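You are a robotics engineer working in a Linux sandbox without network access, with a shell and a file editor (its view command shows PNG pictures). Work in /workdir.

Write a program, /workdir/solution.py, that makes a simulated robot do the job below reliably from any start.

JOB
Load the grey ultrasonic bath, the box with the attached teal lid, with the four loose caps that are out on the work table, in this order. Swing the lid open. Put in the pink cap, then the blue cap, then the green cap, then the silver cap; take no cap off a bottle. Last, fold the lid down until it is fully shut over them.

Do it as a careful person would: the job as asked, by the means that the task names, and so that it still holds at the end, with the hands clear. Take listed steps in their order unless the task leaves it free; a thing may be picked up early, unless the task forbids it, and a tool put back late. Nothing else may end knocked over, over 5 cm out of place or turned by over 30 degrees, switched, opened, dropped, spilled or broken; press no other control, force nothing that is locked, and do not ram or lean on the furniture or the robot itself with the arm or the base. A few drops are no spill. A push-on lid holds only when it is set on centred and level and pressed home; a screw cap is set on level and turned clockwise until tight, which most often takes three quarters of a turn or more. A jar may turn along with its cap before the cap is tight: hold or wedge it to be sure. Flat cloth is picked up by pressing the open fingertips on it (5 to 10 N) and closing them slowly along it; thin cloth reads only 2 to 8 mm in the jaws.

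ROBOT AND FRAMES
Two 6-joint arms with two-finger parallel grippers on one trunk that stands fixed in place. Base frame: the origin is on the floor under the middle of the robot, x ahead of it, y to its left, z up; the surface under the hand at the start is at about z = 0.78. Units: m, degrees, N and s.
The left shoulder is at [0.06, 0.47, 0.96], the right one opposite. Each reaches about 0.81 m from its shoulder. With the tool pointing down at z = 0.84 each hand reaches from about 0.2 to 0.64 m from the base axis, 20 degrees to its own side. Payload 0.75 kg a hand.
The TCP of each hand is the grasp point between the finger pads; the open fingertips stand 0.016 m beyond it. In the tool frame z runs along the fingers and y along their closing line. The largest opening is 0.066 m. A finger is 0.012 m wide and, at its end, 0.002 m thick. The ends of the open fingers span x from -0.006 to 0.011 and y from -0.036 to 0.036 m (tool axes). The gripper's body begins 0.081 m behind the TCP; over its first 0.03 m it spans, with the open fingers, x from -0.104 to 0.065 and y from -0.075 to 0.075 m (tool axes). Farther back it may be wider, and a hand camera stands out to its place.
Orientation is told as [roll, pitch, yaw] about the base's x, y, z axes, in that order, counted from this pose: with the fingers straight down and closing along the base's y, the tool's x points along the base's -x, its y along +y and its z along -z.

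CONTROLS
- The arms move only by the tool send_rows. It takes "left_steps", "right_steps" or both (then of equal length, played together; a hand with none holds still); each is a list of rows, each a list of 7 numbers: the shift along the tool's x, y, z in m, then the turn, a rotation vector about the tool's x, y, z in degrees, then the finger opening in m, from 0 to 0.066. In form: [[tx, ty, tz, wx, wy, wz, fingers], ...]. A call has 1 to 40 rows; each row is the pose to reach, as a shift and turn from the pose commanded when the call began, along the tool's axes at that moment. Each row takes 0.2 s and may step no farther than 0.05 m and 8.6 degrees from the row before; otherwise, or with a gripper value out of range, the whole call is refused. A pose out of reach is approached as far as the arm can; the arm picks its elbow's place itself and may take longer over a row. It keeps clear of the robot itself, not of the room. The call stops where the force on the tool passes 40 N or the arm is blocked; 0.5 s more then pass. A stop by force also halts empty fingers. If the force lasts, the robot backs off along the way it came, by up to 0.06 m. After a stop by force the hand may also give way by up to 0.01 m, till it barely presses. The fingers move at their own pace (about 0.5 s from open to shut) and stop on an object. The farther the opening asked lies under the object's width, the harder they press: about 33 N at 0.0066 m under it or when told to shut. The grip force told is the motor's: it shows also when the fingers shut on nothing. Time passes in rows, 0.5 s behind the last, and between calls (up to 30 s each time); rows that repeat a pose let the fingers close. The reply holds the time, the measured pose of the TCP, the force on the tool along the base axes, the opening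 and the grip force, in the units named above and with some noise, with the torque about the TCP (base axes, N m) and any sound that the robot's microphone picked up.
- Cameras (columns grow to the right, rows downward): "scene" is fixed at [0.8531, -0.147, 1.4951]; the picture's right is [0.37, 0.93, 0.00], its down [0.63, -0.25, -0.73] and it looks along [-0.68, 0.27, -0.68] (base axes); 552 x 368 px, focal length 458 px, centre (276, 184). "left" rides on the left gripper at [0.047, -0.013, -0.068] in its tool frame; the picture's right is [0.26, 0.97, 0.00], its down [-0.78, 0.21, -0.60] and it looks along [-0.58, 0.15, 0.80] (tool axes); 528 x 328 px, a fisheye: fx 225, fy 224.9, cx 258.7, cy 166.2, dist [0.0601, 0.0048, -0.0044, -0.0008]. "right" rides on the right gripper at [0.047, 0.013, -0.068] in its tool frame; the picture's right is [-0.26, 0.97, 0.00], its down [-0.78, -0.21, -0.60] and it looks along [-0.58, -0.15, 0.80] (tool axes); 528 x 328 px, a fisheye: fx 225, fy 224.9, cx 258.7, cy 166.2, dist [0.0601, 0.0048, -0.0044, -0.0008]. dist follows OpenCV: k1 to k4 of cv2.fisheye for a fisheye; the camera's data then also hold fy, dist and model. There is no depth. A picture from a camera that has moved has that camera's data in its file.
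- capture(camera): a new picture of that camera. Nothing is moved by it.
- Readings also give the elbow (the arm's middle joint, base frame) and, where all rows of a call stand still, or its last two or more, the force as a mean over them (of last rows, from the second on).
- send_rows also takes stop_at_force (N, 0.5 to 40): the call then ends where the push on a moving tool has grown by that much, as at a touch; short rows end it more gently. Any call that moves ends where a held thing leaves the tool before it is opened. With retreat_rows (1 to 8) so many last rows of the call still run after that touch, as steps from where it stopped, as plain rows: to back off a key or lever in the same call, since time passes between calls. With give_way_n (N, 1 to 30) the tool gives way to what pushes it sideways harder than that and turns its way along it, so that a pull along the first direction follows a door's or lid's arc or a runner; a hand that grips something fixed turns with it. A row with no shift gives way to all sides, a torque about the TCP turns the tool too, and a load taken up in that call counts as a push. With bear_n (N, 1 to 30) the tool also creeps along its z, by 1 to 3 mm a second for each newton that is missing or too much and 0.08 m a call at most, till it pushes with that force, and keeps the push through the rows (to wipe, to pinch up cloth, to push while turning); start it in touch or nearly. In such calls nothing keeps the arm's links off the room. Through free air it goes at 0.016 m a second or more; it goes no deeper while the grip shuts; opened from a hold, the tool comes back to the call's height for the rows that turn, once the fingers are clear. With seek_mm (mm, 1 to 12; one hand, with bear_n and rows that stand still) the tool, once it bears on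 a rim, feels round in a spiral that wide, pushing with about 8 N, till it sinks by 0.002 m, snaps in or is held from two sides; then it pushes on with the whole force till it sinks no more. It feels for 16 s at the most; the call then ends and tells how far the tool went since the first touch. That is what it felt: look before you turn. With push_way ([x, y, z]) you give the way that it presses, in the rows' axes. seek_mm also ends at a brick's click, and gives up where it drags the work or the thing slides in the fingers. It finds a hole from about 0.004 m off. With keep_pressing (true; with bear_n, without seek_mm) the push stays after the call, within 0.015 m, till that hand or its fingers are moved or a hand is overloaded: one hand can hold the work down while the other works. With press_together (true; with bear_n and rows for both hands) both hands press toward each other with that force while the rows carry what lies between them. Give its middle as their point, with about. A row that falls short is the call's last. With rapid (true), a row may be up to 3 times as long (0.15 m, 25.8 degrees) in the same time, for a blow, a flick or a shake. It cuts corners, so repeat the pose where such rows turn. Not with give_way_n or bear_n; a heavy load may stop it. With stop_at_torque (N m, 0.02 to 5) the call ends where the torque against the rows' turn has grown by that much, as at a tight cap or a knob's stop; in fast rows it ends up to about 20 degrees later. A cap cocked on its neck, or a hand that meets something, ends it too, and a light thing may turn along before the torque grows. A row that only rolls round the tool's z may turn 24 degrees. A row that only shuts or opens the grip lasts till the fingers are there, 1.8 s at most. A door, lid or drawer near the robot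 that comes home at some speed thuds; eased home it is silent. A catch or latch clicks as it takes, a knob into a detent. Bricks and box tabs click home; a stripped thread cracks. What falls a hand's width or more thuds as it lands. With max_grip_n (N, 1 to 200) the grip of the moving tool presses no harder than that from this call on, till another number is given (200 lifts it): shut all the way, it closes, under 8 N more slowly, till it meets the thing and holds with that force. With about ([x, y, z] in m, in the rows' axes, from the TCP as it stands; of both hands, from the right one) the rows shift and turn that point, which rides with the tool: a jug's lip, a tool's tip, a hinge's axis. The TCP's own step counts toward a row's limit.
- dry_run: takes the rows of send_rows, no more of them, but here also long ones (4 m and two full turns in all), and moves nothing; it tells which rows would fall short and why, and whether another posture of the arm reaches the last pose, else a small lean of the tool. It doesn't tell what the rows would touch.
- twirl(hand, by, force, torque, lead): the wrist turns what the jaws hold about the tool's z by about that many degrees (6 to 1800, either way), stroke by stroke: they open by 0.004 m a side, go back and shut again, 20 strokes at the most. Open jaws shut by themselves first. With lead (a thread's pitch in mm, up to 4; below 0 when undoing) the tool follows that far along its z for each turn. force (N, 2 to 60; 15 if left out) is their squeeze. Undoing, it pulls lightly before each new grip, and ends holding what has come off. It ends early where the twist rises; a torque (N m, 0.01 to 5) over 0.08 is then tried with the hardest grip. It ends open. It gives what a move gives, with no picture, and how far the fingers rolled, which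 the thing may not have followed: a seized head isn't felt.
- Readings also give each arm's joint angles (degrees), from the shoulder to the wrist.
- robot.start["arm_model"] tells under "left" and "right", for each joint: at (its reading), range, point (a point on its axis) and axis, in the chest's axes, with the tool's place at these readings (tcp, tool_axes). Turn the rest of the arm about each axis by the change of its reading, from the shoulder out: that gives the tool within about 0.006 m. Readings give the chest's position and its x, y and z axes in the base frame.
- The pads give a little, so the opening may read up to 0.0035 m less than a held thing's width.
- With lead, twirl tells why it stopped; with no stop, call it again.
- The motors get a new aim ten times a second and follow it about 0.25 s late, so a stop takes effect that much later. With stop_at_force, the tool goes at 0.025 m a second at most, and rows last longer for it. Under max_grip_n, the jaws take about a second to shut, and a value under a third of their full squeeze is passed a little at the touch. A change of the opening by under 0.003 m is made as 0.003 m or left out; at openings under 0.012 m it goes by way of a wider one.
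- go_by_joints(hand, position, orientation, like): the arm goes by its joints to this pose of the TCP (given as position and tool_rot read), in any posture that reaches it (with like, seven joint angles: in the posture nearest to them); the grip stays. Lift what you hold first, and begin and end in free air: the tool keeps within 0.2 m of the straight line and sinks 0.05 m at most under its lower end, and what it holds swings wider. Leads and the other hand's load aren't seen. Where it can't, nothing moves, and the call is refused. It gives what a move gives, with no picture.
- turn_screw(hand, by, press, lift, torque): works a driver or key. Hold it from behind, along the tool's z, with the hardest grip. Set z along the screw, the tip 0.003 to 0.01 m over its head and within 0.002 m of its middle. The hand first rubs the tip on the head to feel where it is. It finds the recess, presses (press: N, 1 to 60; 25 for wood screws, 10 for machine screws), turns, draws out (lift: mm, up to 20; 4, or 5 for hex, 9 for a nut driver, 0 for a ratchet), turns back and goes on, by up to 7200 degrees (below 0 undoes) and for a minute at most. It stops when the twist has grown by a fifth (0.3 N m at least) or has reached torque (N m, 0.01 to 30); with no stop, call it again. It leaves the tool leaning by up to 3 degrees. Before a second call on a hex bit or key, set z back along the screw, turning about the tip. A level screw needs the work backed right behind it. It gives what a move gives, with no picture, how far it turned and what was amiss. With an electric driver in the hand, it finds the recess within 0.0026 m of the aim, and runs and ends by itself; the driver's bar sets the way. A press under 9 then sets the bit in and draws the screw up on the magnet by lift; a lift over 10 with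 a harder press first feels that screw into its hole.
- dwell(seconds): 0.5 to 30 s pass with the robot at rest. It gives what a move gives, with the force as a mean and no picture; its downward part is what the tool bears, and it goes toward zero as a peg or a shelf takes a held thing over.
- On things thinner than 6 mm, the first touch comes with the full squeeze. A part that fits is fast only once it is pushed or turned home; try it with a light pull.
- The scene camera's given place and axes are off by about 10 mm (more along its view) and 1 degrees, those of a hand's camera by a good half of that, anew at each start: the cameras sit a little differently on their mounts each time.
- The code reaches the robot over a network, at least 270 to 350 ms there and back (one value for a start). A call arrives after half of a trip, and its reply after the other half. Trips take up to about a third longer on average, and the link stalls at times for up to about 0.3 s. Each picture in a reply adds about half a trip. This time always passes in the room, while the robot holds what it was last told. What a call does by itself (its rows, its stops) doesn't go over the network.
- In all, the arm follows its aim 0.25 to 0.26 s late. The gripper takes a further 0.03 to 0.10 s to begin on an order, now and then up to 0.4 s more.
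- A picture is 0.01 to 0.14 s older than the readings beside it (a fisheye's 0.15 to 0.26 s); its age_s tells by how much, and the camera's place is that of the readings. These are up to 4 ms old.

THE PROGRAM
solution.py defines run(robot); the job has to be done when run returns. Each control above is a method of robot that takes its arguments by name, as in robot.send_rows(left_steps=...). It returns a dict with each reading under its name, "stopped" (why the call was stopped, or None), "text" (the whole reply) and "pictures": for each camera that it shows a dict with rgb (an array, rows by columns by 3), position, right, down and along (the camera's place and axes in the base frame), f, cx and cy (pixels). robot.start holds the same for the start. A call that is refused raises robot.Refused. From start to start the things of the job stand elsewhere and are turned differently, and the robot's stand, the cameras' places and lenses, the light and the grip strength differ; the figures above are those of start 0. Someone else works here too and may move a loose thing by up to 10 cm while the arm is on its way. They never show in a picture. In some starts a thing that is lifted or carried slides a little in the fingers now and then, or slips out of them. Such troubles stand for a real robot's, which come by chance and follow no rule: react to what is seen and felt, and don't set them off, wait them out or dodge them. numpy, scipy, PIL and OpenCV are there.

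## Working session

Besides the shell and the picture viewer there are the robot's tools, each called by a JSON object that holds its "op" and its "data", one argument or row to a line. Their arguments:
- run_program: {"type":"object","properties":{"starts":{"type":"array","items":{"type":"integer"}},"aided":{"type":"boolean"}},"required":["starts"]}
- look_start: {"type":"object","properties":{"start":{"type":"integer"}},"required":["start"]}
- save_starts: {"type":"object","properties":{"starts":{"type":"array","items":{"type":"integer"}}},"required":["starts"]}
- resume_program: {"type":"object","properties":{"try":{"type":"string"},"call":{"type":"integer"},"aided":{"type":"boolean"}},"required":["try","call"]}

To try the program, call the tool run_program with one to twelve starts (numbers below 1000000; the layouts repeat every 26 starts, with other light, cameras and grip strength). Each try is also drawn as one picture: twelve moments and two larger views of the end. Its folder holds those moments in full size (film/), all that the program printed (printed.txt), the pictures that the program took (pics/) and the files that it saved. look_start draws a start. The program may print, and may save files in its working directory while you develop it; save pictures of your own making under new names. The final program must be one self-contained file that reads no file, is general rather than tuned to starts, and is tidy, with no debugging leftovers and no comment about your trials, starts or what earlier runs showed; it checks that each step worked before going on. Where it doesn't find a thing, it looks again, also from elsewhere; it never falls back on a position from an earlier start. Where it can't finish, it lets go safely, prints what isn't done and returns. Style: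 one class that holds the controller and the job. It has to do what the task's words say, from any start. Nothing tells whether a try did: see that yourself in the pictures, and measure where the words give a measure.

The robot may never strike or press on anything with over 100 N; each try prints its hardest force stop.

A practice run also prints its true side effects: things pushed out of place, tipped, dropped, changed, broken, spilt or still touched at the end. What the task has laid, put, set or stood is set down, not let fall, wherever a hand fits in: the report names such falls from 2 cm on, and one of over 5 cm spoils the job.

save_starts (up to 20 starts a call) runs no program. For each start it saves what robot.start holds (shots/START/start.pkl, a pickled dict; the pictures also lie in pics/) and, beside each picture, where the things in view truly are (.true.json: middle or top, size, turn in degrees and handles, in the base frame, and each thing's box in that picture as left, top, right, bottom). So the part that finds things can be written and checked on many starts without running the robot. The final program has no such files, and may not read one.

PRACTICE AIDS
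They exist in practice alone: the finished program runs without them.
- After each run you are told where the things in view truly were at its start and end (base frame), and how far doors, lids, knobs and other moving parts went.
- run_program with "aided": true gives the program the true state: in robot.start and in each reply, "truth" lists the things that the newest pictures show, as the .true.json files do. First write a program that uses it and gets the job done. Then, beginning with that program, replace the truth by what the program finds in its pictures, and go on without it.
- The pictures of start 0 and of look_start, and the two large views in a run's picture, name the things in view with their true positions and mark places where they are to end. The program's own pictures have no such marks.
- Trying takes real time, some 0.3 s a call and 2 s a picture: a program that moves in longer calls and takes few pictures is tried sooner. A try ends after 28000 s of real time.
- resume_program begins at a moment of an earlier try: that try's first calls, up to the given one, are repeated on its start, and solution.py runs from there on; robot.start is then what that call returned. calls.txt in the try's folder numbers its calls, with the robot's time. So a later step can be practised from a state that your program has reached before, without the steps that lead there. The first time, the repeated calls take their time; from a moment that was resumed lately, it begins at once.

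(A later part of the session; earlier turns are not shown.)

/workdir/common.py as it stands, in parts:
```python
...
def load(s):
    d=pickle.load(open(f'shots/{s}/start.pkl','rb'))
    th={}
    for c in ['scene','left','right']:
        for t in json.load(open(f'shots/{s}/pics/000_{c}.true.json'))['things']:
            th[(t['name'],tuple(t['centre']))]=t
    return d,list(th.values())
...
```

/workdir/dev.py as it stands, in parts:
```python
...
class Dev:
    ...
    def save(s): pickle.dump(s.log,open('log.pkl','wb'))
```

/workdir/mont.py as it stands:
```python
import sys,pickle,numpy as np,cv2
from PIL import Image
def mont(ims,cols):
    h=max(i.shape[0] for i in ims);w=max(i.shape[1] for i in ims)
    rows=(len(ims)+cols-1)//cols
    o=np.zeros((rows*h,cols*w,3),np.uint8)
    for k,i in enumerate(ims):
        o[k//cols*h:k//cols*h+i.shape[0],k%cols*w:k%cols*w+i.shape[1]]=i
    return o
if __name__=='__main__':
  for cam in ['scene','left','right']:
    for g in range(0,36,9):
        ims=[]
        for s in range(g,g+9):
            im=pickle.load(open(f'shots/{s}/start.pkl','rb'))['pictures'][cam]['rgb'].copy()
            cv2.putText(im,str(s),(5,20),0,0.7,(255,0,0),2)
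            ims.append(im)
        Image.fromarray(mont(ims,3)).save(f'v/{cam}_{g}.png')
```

```bash
cd /workdir; cat vis.py; cat fitpose.py; cat errmodel.py; cat fingers.py; cat common.py; cat show.py
```

```text
import numpy as np,cv2
from scipy.spatial.transform import Rotation as Rot
from scipy.ndimage import map_coordinates
from kin import unit
TABLE=0.78
class View:
    def __init__(s,pic):
        s.pic=pic;s.rgb=pic['rgb'].astype(np.float32);s.p=np.array(pic['position'],float)
        R=np.array([pic['right'],pic['down'],pic['along']]).T;s.R=Rot.from_matrix(R).as_matrix()
        s.f=np.array([pic['f'],pic.get('fy',pic['f'])]);s.c=np.array([pic['cx'],pic['cy']])-0.5
        s.k=np.array(pic['dist']) if pic.get('model')=='fisheye' else None
        s.h,s.w=s.rgb.shape[:2]
        s.smooth=cv2.GaussianBlur(s.rgb,(0,0),0.8)
        l=np.log(s.smooth+6);C=np.stack([l[...,1]-l[...,0],l[...,2]-l[...,1],l[...,1]],-1)
        g=np.mgrid[0.3:0.6:0.01,-0.3:0.4:0.01].reshape(2,-1).T
        uv=s.project(np.c_[g,np.full(len(g),TABLE)]);uv=uv[s.inside(uv)].astype(int)
        v=C[uv[:,1],uv[:,0]];v=v[np.hypot(v[:,0],v[:,1])<0.2];v=v[v[:,2]>np.percentile(v[:,2],75)-0.4]
        s.C=C-np.median(v,0)
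    def inside(s,uv,m=2):
        ok=(uv[...,0]>=m)&(uv[...,0]<s.w-1-m)&(uv[...,1]>=m)&(uv[...,1]<s.h-1-m)
        if s.k is not None: ok&=np.hypot(uv[...,0]-s.c[0],uv[...,1]-s.c[1])<0.475*s.w
        return ok
    def pixel(s,Q):
        if s.k is None: return s.c+s.f*Q[...,:2]/np.maximum(Q[...,2:],1e-6)
        r=np.hypot(Q[...,0],Q[...,1])+1e-12;t=np.minimum(np.arctan2(r,Q[...,2]),1.6);t2=t*t;k=s.k
        return s.c+s.f*Q[...,:2]*(t*(1+t2*(k[0]+t2*(k[1]+t2*(k[2]+t2*k[3]))))/r)[...,None]
    def project(s,X,p=None,R=None):
        return s.pixel((X-(s.p if p is None else p))@(s.R if R is None else R))
    def ray(s,uv):
        m=(np.asarray(uv,float)-s.c)/s.f
        if s.k is None: return unit(np.concatenate([m,np.ones(m.shape[:-1]+(1,))],-1))
        d=np.linalg.norm(m,axis=-1)+1e-12;t=d.copy();k=s.k
        for _ in range(8):
            t2=t*t;t=d/(1+t2*(k[0]+t2*(k[1]+t2*(k[2]+t2*k[3]))))
        return np.concatenate([m*(np.sin(t)/d)[...,None],np.cos(t)[...,None]],-1)
    def sample(s,im,uv):
        return np.stack([map_coordinates(im[...,c],[uv[...,1],uv[...,0]],order=1,mode='nearest') for c in range(3)],-1)
    def outline(s,mask,step=2):
        """sub-pixel boundary points, outward normals, outside colour"""
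        cs=cv2.findContours(mask.astype(np.uint8),cv2.RETR_LIST,cv2.CHAIN_APPROX_NONE)[0]
        cs=[c[::step,0] for c in cs if len(c)>12]
        if not cs: return np.zeros((0,2)),np.zeros((0,2)),np.zeros((0,3))
        P=np.concatenate(cs);P=P[s.inside(P,4)]
        m=cv2.GaussianBlur(mask.astype(np.float32),(0,0),1.8);gy,gx=np.gradient(m)
        N=-np.c_[gx[P[:,1],P[:,0]],gy[P[:,1],P[:,0]]];ok=np.linalg.norm(N,axis=1)>0.08;P=P[ok].astype(float);N=unit(N[ok])
        t=np.arange(-2.5,3.6,0.25);prof=s.sample(s.smooth,P[:,None]+t[:,None]*N[:,None])
        g=np.linalg.norm(prof[:,4:]-prof[:,:-4],axis=-1);t=t[2:-2]
        w=np.maximum(g-0.7*g.max(1,keepdims=True),0)+1e-9
        P=P+N*((w*t).sum(1)/w.sum(1))[:,None]
        return P,N,s.sample(s.C,P+3.5*N)
    def mask(s,name):
        a,b,l=np.moveaxis(s.C,-1,0)
        if name=='teal': m=(a>0.2)&(np.abs(b)<0.4*a-0.0)&(b<0.08)
        if name=='blue': m=(a>0.2)&(b>0.22*a)&(b<0.7*a)&(l>-0.9)
        if name=='green': m=(b<-0.2)&(a>-0.2*b)&(a<-0.8*b)&(l>-0.9)
        if name=='pink': m=(a<-0.22)&(b>-0.05*a)&(b<-0.5*a)&(l>-1.1)
        return cv2.morphologyEx(m.astype(np.uint8),cv2.MORPH_OPEN,np.ones((3,3),np.uint8))
import pickle,sys
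from vis import *
from kin import *
from scipy.optimize import least_squares
np.set_printoptions(precision=3,suppress=True,linewidth=200)
def box_outline(c,Rb,half,eye):
    """silhouette edges of a box as (A,B)"""
    e=Rb.T@(eye-c);out=[]
    for k in range(3):
        i,j=(k+1)%3,(k+2)%3
        for si in(-1,1):
            for sj in(-1,1):
                if (si*e[i]>half[i])!=(sj*e[j]>half[j]):
                    a=np.zeros(3);a[i]=si*half[i];a[j]=sj*half[j];b=a.copy();a[k]=-half[k];b[k]=half[k]
                    A,B=c+Rb@a,c+Rb@b
                    out.append((A,B) if np.cross(A-eye,B-eye)@(c-eye)<0 else (B,A))
    return np.array(out)
def teal(v):
    a,b,l=np.moveaxis(v.C,-1,0)
    m=(a>0.14)&(np.abs(b)<0.35*a)&(b<0.08)
    return cv2.morphologyEx(m.astype(np.uint8),cv2.MORPH_OPEN,np.ones((3,3),np.uint8))
def prep(pic,truth):
    v=View(pic);v.teal=teal(v);P,N,O=v.outline(v.teal)
    ok=(O[:,2]>-0.7)&(O[:,0]<0.1);P,N=P[ok],N[ok];v.r=v.ray(P);v.o=unit(v.ray(P+0.1*N)-v.r)
    v.blobs={}
    for n in['pink','blue','green']:
        m=v.mask(n);k,lab,st,ce=cv2.connectedComponentsWithStats(m);v.blobs[n]=[]
        for i in range(1,k):
            if not 20<st[i,4]<1500: continue
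            P,N,O=v.outline(lab==i,1)
            if len(P)<12 or (O[:,2]<-0.9).mean()>0.15 or (O[:,0]>0.25).mean()>0.15 or not v.inside(P,6).all(): continue
            v.blobs[n].append((P.min(0)+P.max(0))/2)
    return v
def world(truth):
    T={t['name']:t for t in truth};l=T['bath lid'];piv=np.array(l['pivot']);b=T['ultrasonic bath']
    yaw=(b['yaw']+((np.degrees(np.arctan2(-l['axis'][1],-l['axis'][0]))-b['yaw']+180)%360-180)*0.6)
    B=Rot.from_euler('z',yaw,degrees=True).as_matrix()
    c=(piv-B@[0,0.060,0]+l['centre']+B@[0,0.002,0]+b['centre']-B@[0,0.003,0]+l['handles'][0]+B@[0,0.02,0])/4;c[2]=0
    caps={}
    for t in truth:
        if t['name']=='spray cap':
            x,y=t['centre'][:2];caps['blue' if y<0 else 'pink' if round(x,2) in(0.49,0.54) else 'green']=np.array([x,y,0.7935])
    return c,B,caps
def pose(v,x): return v.p+x[:3]*0.01,Rot.from_rotvec(x[3:6]*0.02).as_matrix()@v.R
def lidbox(W,dims): return W[0]+W[1]@[0,dims[2],0.9025],W[1],np.array([dims[0],dims[1],0.0015])
def assign(v,x,W,dims,tol):
    p,R=pose(v,x);S=box_outline(*lidbox(W,dims),p);Q=unit((S-p)@R);n=unit(np.cross(Q[:,0],Q[:,1]))
    d=np.abs(v.r@n.T)*v.f[0];ok=(v.o@n.T>0.9)&(v.r@np.cross(n,Q[:,0]).T>0.005-tol/v.f[0]/2)&(v.r@np.cross(Q[:,1],n).T>0.005-tol/v.f[0]/2)&(np.linalg.norm(S[:,0]-S[:,1],axis=1)>0.01)
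    d[~ok]=1e9;j=d.argmin(1);i=np.nonzero(d.min(1)<tol)[0]
    c,B,h=lidbox(W,dims);Sl=(S-c)@B/h
    cm=[]
    for k,X in W[2].items():
        u=v.project(X,p,R)
        for b in v.blobs[k]:
            if np.linalg.norm(b-u)<tol*1.5+2: cm.append((X,b))
    return i,Sl[j[i]],cm
def resid(v,x,W,dims,A):
    i,Sl,cm=A;p,R=pose(v,x);c,B,h=lidbox(W,dims);Q=((Sl*h)@B.T+c-p)@R;n=unit(np.cross(Q[:,0],Q[:,1]))
    r=[(v.r[i]*n).sum(1)*v.f[0]/1.0]+[(v.project(X,p,R)-b)/0.5 for X,b in cm]
    return np.concatenate(r+[x/4])
def fit(v,W,dims):
    c,B,h=lidbox(W,dims);g=np.mgrid[-1:1:15j,-1:1:11j].reshape(2,-1).T;X=c+np.c_[g*h[:2],0*g[:,0]]@B.T
    uv=v.project(X);best=None
    a=v.C;dark=(a[...,2]<-0.7)&(v.teal==0);sc=np.pad(np.where(v.teal>0,1,np.where(dark,0.3,-1.)),200,constant_values=0.3)
    sh=np.mgrid[-45:46:3,-45:46:3].reshape(2,-1).T;u=np.clip((uv[None]+sh[:,None]).astype(int)+200,0,[v.w+399,v.h+399])
    s=sh[(sc[u[...,1],u[...,0]].mean(1)-1e-3*np.linalg.norm(sh,axis=1)).argmax()]
    m=uv.mean(0);x=np.zeros(6);x[3:]=v.R@np.cross(v.ray(m+s),v.ray(m))/0.02
    for tol in[16,10,6,3,2]:
        A=assign(v,x,W,dims,tol);x=least_squares(lambda x:resid(v,x,W,dims,A),x,loss='soft_l1').x
    return x,A
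if __name__=='__main__':
    dims=np.array([0.089,0.056,-0.002]);allv=[]
    for s in [2,6,9,13,19]:
        log=pickle.load(open(f'runs/009_start{s}/log.pkl','rb'));W=world(__import__('common').load(s)[1])
        for r in log:
            if r['tag'].get('kind')!='view': continue
            h,pic=list(r['pictures'].items())[0];v=prep(pic,None);x,A=fit(v,W,dims)
            del v.rgb,v.smooth,v.C,v.teal,v.pic
            allv.append([s,h,r['read'],v,W,x,A])
    for it in range(3):
        H=np.zeros((3,3));g=np.zeros(3)
        for e in allv:
            s,h,rd,v,W,x,A=e[:7]
            if len(A[2])<2: continue
            o=least_squares(lambda y:resid(v,y[:6],W,dims+y[6:]*0.001,A),np.r_[x,0,0,0],max_nfev=1,loss='linear');J=o.jac;r=o.fun;w=1/np.sqrt(1+r*r)
            M=J.T@(J*w[:,None]);b=J.T@(r*w);K=M[6:,:6]@np.linalg.inv(M[:6,:6]);H+=M[6:,6:]-K@M[:6,6:];g+=b[6:]-K@b[:6]
        dims=dims-np.linalg.solve(H,g)*0.001;print(dims*1000)
        for e in allv:
            s,h,rd,v,W,x,A=e[:7];A=assign(v,x,W,dims,2);o=least_squares(lambda x:resid(v,x,W,dims,A),x,loss='soft_l1');e[5]=o.x;e[6]=A;e[7:]=[o.jac.T@o.jac,np.median(np.abs(o.fun))]
    pickle.dump([(e[0],e[1],e[2],e[3].p,e[3].R,e[5],e[7],e[8],len(e[6][0]),len(e[6][2])) for e in allv],open('poses.pkl','wb'))
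    for e in allv[:48:2]: print(e[0],e[1],e[5][:3]*10,np.degrees(e[5][3:]*0.02).round(1),len(e[6][0]),len(e[6][2]),round(e[8],2))
import pickle,sys
from kin import *
import common,fitpose
from scipy.optimize import least_squares
np.set_printoptions(precision=2,suppress=True,linewidth=200)
D=[e for e in pickle.load(open('poses.pkl','rb')) if e[7]<0.3 and e[8]>110]
Ws={s:fitpose.world(common.load(s)[1]) for s in set(e[0] for e in D)}
def axes(h,q):
    p,R,el,w=fk(h,q);az=np.radians(q[0]);y=np.array([-np.sin(az),np.cos(az),0]);f=unit(w-el);z=R[:,2]
    b=Rot.from_rotvec(f*np.radians(q[3])).apply(y)
    A=np.array([[0,0,1],y,y,f,b,z]);O=np.array([SH[h],SH[h],el,el,w,w])
    m=[(1,0.8,SH[h]+0.7*(el-SH[h])),(2,0.32,el+0.13*f),(3,0.41,el+0.25*f),(4,0.115,w+0.046*z),(5,0.65,w+0.1*z-0.022*R[:,0])]
    tau=np.array([sum(A[j]@np.cross(c-O[j],[0,0,-9.81*mm]) for k,mm,c in m if k>=j) for j in range(6)])
    return A,O,tau,R
rows=[];prev={}
for s,h,rd,p,R,x,H,med,n,nc in D:
    q=np.array(rd[h+'_joint angles'])[[0,1,3,4,5,6]]*([-1,1,1,-1,1,-1] if h=='left' else 1)
    A,O,tau,Rt=axes(h,q)
    J=np.r_[np.cross(A,p-O).T/0.01,A.T/0.02]*np.radians(1)
    M=np.zeros((6,6));M[:3,:3]=Rt*0.1;M[3:,3:]=Rt*np.radians(1)/0.02
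    C=np.linalg.inv(H)*0.5+np.diag([.1,.1,.1,.1,.1,.1])**2
    # error of lid centre in hand
    c=Ws[s][0]+[0,0,0.91];K=np.c_[np.eye(3)*10,20*np.cross(np.eye(3),c-p).T]
    dq=np.sign(q-prev.get((s,h),q));prev[s,h]=q
    rows.append((s,h,J,M,tau,x,np.linalg.cholesky(np.linalg.inv(C)).T,K,q,dq,Rt,p))
keys=sorted(set((r[0],r[1]) for r in rows))
def trial(name,glob,loc=None,show=False):
    G=[glob(r) for r in rows];Lc=[np.c_[r[2]*2,r[3]*[5,5,5,.6,.6,.6]] if loc is None else np.c_[r[2]*2,r[3]*[5,5,5,.6,.6,.6],loc(r)] for r in rows]
    ng=G[0].shape[1];nl=Lc[0].shape[1];X=np.zeros((len(rows),6,ng+nl*len(keys)))
    for i,r in enumerate(rows):
        k=keys.index(r[:2]);X[i,:,:ng]=G[i];X[i,:,ng+nl*k:ng+nl*k+nl]=Lc[i]
    Y=np.array([r[5] for r in rows]);L=np.array([r[6] for r in rows]);K=np.array([r[7] for r in rows]);w=np.ones(len(rows))
    pr=np.r_[np.full(ng,0.01),np.ones(nl*len(keys))]
    for it in range(6):
        A=(L@X*w[:,None,None]).reshape(-1,X.shape[2]);b=((L@Y[...,None])*w[:,None,None]).ravel()
        Hh=A.T@A+np.diag(pr);t=np.linalg.solve(Hh,A.T@b);E=Y-X@t;chi=np.linalg.norm((L@E[...,None])[...,0],axis=1);w=1/np.sqrt(1+(chi/4)**2)
    e=(K@E[...,None])[...,0];ee=np.linalg.norm(e,axis=1)
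    print(name,'chi',np.median(chi).round(2),'lid err mm',np.percentile(ee,[50,75,90,97]),'rot',np.degrees(0.02*np.median(np.abs(E[:,3:]),0)),'glob',t[:ng],'+-',np.sqrt(np.diag(np.linalg.inv(Hh)))[:ng])
    if show:
        for k,key in enumerate(keys): u=t[ng+nl*k:ng+nl*k+nl];print(key,u[:6]*2,u[6:12]*[5,5,5,.6,.6,.6],u[12:])
    return E,e
print(len(rows))
trial('none',lambda r:np.zeros((6,1)))
trial('flex',lambda r:(r[2]*r[4])[:,1:])
trial('flex+play',lambda r:np.c_[(r[2]*r[4])[:,1:],(r[2]*np.tanh(r[4]/0.05))[:,3:]])
trial('flex+hyst',lambda r:np.c_[(r[2]*r[4])[:,1:],r[2]*r[9]])
trial('flex+locgain',lambda r:(r[2]*r[4])[:,1:],lambda r:r[2]*r[8]/90)
trial('flex+locflex',lambda r:(r[2]*r[4])[:,1:],lambda r:r[2]*r[4]*[0,.2,.3,1,1,3],True)
trial('flex+locsin',lambda r:(r[2]*r[4])[:,1:],lambda r:np.c_[r[2]*np.sin(np.radians(r[8])),r[2]*np.cos(np.radians(r[8]))]*0.5)
import pickle,sys
from vis import *
from kin import *
import common
from scipy.optimize import least_squares
from mont import mont
from PIL import Image
np.set_printoptions(precision=2,suppress=True,linewidth=200)
def nominal(h):
    Rs=[];ps=[]
    for s in range(40):
        d,_=common.load(s);p=d['pictures'][h];R=rpy(d[h+'_tool_rot']);Rs.append(R.T@common.camR(p));ps.append(R.T@(p['position']-d[h+'_position']))
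    return np.mean(ps,0),Rot.from_matrix(Rs).mean().as_matrix()
NOM={h:nominal(h) for h in['left','right']}
# mm: xu,yu,z,xl,yl, dux,duy, dlx,dly
G0=np.array([8,1,12,-3,0,9,12,-10,3.])
def segs(G,gap):
    G=G/1000;out=[]
    for sg in(1,-1):
        U=np.array([G[0],gap/2+G[1],G[2]]);L=np.array([G[3],gap/2+G[4],G[2]]);U2=U+[G[5],G[6],-0.028];L2=L+[G[7],G[8],-0.028]
        S=np.array([[U2,U],[U,L],[L,L2]])*[1,sg,1]
        out+=list(S if sg>0 else S[:,::-1])
    return np.array(out)
def cam(h,x): return NOM[h][0]+x[:3]*0.005,Rot.from_rotvec(np.radians(0.4)*x[3:]).as_matrix()@NOM[h][1]
def pts(G,gap):
    S=segs(G,gap);o=[];T=[];I=[]
    for i,(A,B) in enumerate(S):
        t=np.linspace(0.25,0.75,4) if i%3==1 else np.linspace(0.08,0.92,12)
        o.append(A+t[:,None]*(B-A));T.append(np.tile(unit(B-A),(len(t),1)));I+=[i]*len(t)
    return np.concatenate(o),np.concatenate(T),np.array(I)
def find(v,h,gap,G):
    X,T,I=pts(G,gap);L=v.C[...,2]
    g=np.mgrid[-3.2:3.3:0.3,-3.2:3.3:0.3,-3.2:3.3:0.4].reshape(3,-1).T;P=NOM[h][0]+g*0.005;R=NOM[h][1]
    uv=v.pixel((X[None]-P[:,None])@R);t=unit(v.pixel((X[None]+T*1e-4-P[:,None])@R)-uv);n=np.stack([-t[...,1],t[...,0]],-1)*SGN
    def at(u): u=np.clip(u.round().astype(int),0,[v.w-1,v.h-1]);return L[u[...,1],u[...,0]]
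    sc=np.clip(at(uv+4*n)-at(uv-4*n),-0.2,0.7).mean(1);x=np.r_[g[sc.argmax()],0,0,0]
    for reach in[6,3]:
        p,R=cam(h,x);uv=v.project(X,p,R);t=unit(v.project(X+T*1e-4,p,R)-uv);n=np.stack([-t[...,1],t[...,0]],-1)*SGN
        ts=np.arange(-reach-1,reach+1.1,0.25);prof=v.sample(v.smooth,uv[:,None]+ts[:,None]*n[:,None]).mean(-1);gr=prof[:,6:]-prof[:,:-6];ts=ts[3:-3]
        w=np.maximum(gr-0.7*gr.max(1,keepdims=True),0)+1e-9;E=uv+n*((w*ts).sum(1)/w.sum(1))[:,None];ok=gr.max(1)>20
        A=(v.ray(E[ok]),I[ok],gap)
        x=least_squares(lambda x:np.r_[res(h,x,G,A),x],x,loss='soft_l1').x
    return x,A,sc.max(),E[ok]
def res(h,x,G,A):
    p,R=cam(h,x);Q=(segs(G,A[2])-p)@R;n=unit(np.cross(Q[:,0],Q[:,1]));return (A[0]*n[A[1]]).sum(1)*225/0.5
SGN=1
if __name__=='__main__':
    print(NOM)
    items=[]
    for s in range(40):
        d,_=common.load(s)
        for h in['left','right']: items.append((s,h,[(View(d['pictures'][h]),0.066)]))
    for s in [2,6,9,13,19]:
        log=pickle.load(open(f'runs/009_start{s}/log.pkl','rb'))
        for h in['left','right']: items.append((s,h,[(View(r['pictures'][h]),r['read'][h+'_finger_gap']) for r in log if r['tag'].get('kind')=='fingers' and h in r['pictures']][:2]))
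    G=G0.copy();v=items[0][2][0][0];a=find(v,'left',0.066,G)[2];SGN=-1;b=find(v,'left',0.066,G)[2];SGN=1 if a>b else -1;print(SGN,a,b)
    for it in range(4):
        F=[[find(v,h,g,G) for v,g in vs] for s,h,vs in items]
        for k in range(2):
            H=np.eye(9)*1e-2;gg=np.zeros(9);xs=[];rs=[]
            for (s,h,vs),f in zip(items,F):
                fun=lambda y:np.concatenate([res(h,y[:6],G+y[6:],a[1]) for a in f]+[y[:6]])
                x=least_squares(lambda x:fun(np.r_[x,np.zeros(9)]),f[0][0],loss='soft_l1').x;xs.append(x)
                o=least_squares(fun,np.r_[x,np.zeros(9)],max_nfev=1);J=o.jac;r=o.fun;w=1/np.sqrt(1+r*r);w[-6:]=1;rs.append(np.median(np.abs(r))/2)
                M=J.T@(J*w[:,None]);b=J.T@(r*w);K=M[6:,:6]@np.linalg.inv(M[:6,:6]);H+=M[6:,6:]-K@M[:6,6:];gg+=b[6:]-K@b[:6]
            G=G-np.linalg.solve(H,gg)
        xs=np.array(xs);print(G,'mean',xs.mean(0)*[5,5,5,.4,.4,.4],'sd',xs.std(0)*[5,5,5,.4,.4,.4],np.percentile(rs,[50,90,100]))
    for (s,h,vs),x in list(zip(items,xs))[80:]: print(s,h,x*[5,5,5,.4,.4,.4])
    ims=[]
    for i in np.argsort(rs)[[10,45,-4,-3,-2,-1]]:
        s,h,vs=items[i];v,g=vs[0];im=cv2.resize(v.pic['rgb'],None,fx=2,fy=2,interpolation=cv2.INTER_CUBIC)
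        for u in v.project(pts(G,g)[0],*cam(h,xs[i])): cv2.circle(im,tuple((u*2+0.5).round().astype(int)),1,(255,0,0),-1)
        ims.append(im[150:450,220:820])
    Image.fromarray(mont(ims,2)).save('v/a.png')
import json,pickle,numpy as np,cv2
from scipy.spatial.transform import Rotation as Rot
R0=np.diag([-1.,1,-1])
def rpy(r): return Rot.from_euler('xyz',r,degrees=True).as_matrix()@R0
def load(s):
    d=pickle.load(open(f'shots/{s}/start.pkl','rb'))
    th={}
    for c in ['scene','left','right']:
        for t in json.load(open(f'shots/{s}/pics/000_{c}.true.json'))['things']:
            th[(t['name'],tuple(t['centre']))]=t
    return d,list(th.values())
def camR(p): return np.array([p['right'],p['down'],p['along']]).T
def project(p,X):
    Q=(np.atleast_2d(X)-p['position'])@camR(p)
    if p.get('model')=='fisheye':
        r=np.hypot(Q[:,0],Q[:,1]);t=np.arctan2(r,Q[:,2]);k=p['dist']
        td=t*(1+k[0]*t**2+k[1]*t**4+k[2]*t**6+k[3]*t**8)
        return np.c_[p['f']*td*Q[:,0]/r+p['cx'],p['fy']*td*Q[:,1]/r+p['cy']]
    return np.c_[p['f']*Q[:,0]/Q[:,2]+p['cx'],p['f']*Q[:,1]/Q[:,2]+p['cy']]
import sys,pickle,numpy as np,cv2
from PIL import Image
from mont import mont
log=pickle.load(open(sys.argv[1]+'/log.pkl','rb'))
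idx=[int(a) for a in sys.argv[3:]] or range(len(log))
ims=[]
for i in idx:
    for c,p in log[i]['pictures'].items():
        im=p['rgb'].copy();cv2.putText(im,f'{i} {c}',(5,20),0,0.6,(255,0,0),2);ims.append(im)
Image.fromarray(mont(ims,int(sys.argv[2]))).save('v/a.png')
```

```bash
cd /workdir; ls runs; python3 -c "
import pickle
for s in [2,28]:
    log=pickle.load(open(f'runs/011_start{s}/log.pkl','rb'))
    for i,r in enumerate(log): print(s,i,list(r['pictures']),r['tag'])
"; python3 show.py runs/011_start2 3 0 1 2 3 4 5 6 7 8 9 10 11; cat shots/5/pics/000_scene.true.json | python3 -c "
import json,sys
for t in json.load(sys.stdin)['things']: print(t)"
```

```text
003_start5
004_start5
005_start5
006_start2
007_start2
008_start2
009_start13
009_start19
009_start2
009_start6
009_start9
010_start2
010_start28
011_start2
011_start28
012_start6
012_start8
2 0 ['left'] {}
2 1 ['left'] {}
2 2 ['left'] {}
2 3 ['left'] {}
2 4 ['left'] {}
2 5 ['left'] {}
2 6 ['right'] {}
2 7 ['right'] {}
2 8 ['right'] {}
2 9 ['right'] {}
2 10 ['right'] {}
2 11 ['right'] {}
2 12 ['scene'] {}
28 0 ['left'] {}
28 1 ['left'] {}
28 2 ['left'] {}
28 3 ['left'] {}
28 4 ['left'] {}
28 5 ['left'] {}
28 6 ['right'] {}
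28 7 ['right'] {}
28 8 ['right'] {}
28 9 ['right'] {}
28 10 ['right'] {}
28 11 ['right'] {}
28 12 ['scene'] {}
{'name': 'bath lid', 'centre': [0.453, 0.035, 0.903], 'handles': [[0.435, 0.031, 0.93]], 'moves': 'turns', 'axis': [-0.21, 0.98, 0.0], 'pivot': [0.514, 0.048, 0.901], 'now': -0.0, 'shut_open': [0.0, 100.0], 'box': [232, 194, 350, 315]}
{'name': 'spray cap', 'centre': [0.49, 0.2, 0.794], 'size': [0.021, 0.021, 0.027], 'yaw': -90.0, 'tilt': 0, 'foot_top_z': [0.78, 0.807], 'box': [358, 224, 370, 240]}
{'name': 'spray cap', 'centre': [0.45, -0.1, 0.794], 'size': [0.021, 0.021, 0.027], 'yaw': -90.0, 'tilt': 0, 'foot_top_z': [0.78, 0.807], 'box': [225, 324, 238, 341]}
{'name': 'spray cap', 'centre': [0.41, 0.2, 0.794], 'size': [0.021, 0.021, 0.027], 'yaw': -90.0, 'tilt': 0, 'foot_top_z': [0.78, 0.807], 'box': [325, 198, 337, 214]}
{'name': 'roll-on cap', 'centre': [0.38, -0.1, 0.794], 'size': [0.017, 0.017, 0.028], 'yaw': -90.0, 'tilt': 0, 'foot_top_z': [0.78, 0.808], 'box': [197, 296, 208, 311]}
{'name': 'bath start button', 'centre': [0.405, -0.019, 0.836], 'handles': [[0.403, -0.019, 0.836]], 'moves': 'slides', 'axis': [0.98, 0.21, 0.0], 'now': -0.0, 'shut_open': [0.0, 0.003]}
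{'name': 'ultrasonic bath', 'centre': [0.458, 0.036, 0.842], 'size': [0.178, 0.12, 0.124], 'yaw': -78.0, 'tilt': 0, 'foot_top_z': [0.78, 0.904], 'box': [235, 230, 348, 337]}
{'name': 'ultrasonic bath cord', 'centre': [0.529, -0.161, 0.795], 'corners': [[0.619, -0.2, 0.812], [0.524, -0.011, 0.805], [0.524, -0.011, 0.805], [0.486, -0.245, 0.794]], 'top_z': 0.813, 'box': [276, 322, 304, 368]}
```

View /workdir/v/a.png

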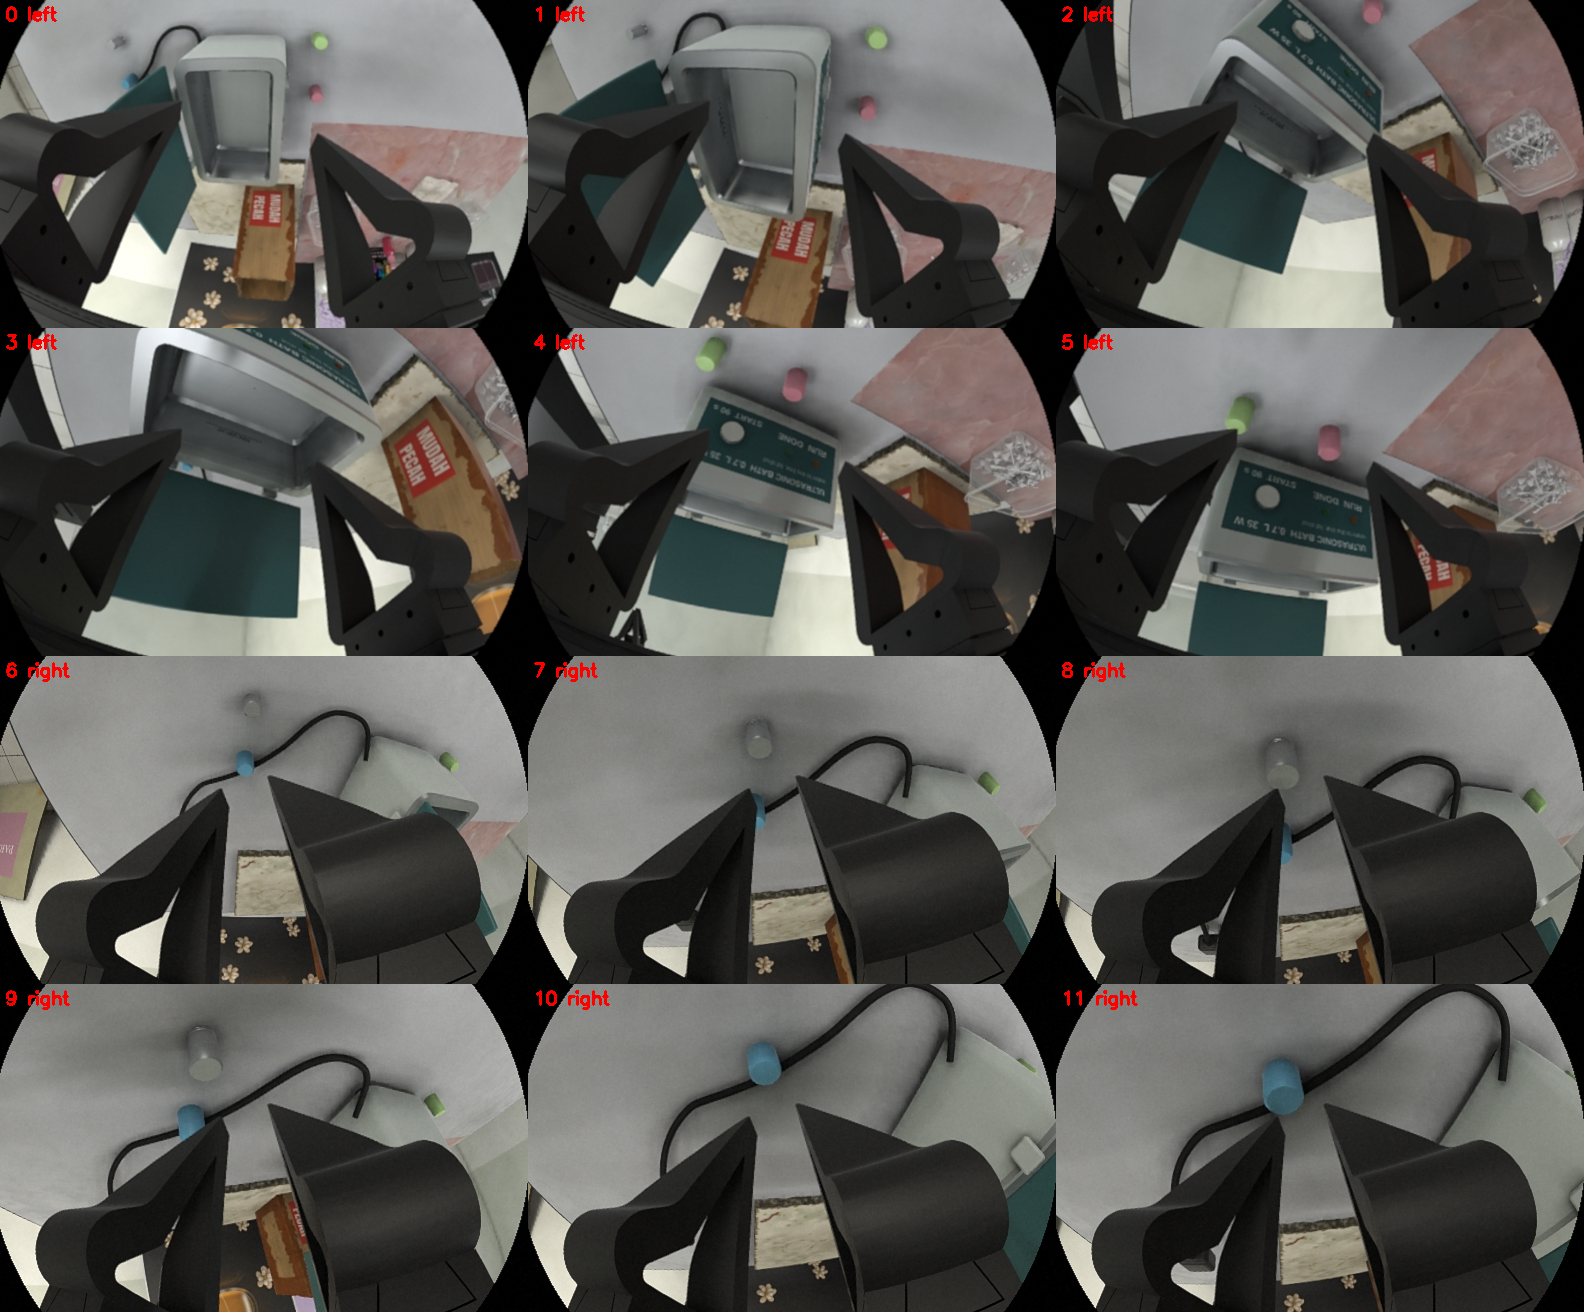

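```bash
cd /workdir; python3 show.py runs/011_start28 3 0 1 6 7 8 12; cp v/a.png v/b.png; cat mont.py; python3 -c "
import common,cv2,numpy as np
from mont import mont
from PIL import Image
ims=[]
for s in [1,5,7,10,12,18,21,24,25]:
    d,_=common.load(s);im=d['pictures']['scene']['rgb'].copy();cv2.putText(im,str(s),(5,20),0,0.7,(255,0,0),2);ims.append(im)
Image.fromarray(mont(ims,3)).save('v/a.png')
"
```

```text
import sys,pickle,numpy as np,cv2
from PIL import Image
def mont(ims,cols):
    h=max(i.shape[0] for i in ims);w=max(i.shape[1] for i in ims)
    rows=(len(ims)+cols-1)//cols
    o=np.zeros((rows*h,cols*w,3),np.uint8)
    for k,i in enumerate(ims):
        o[k//cols*h:k//cols*h+i.shape[0],k%cols*w:k%cols*w+i.shape[1]]=i
    return o
if __name__=='__main__':
  for cam in ['scene','left','right']:
    for g in range(0,36,9):
        ims=[]
        for s in range(g,g+9):
            im=pickle.load(open(f'shots/{s}/start.pkl','rb'))['pictures'][cam]['rgb'].copy()
            cv2.putText(im,str(s),(5,20),0,0.7,(255,0,0),2)
            ims.append(im)
        Image.fromarray(mont(ims,3)).save(f'v/{cam}_{g}.png')
```

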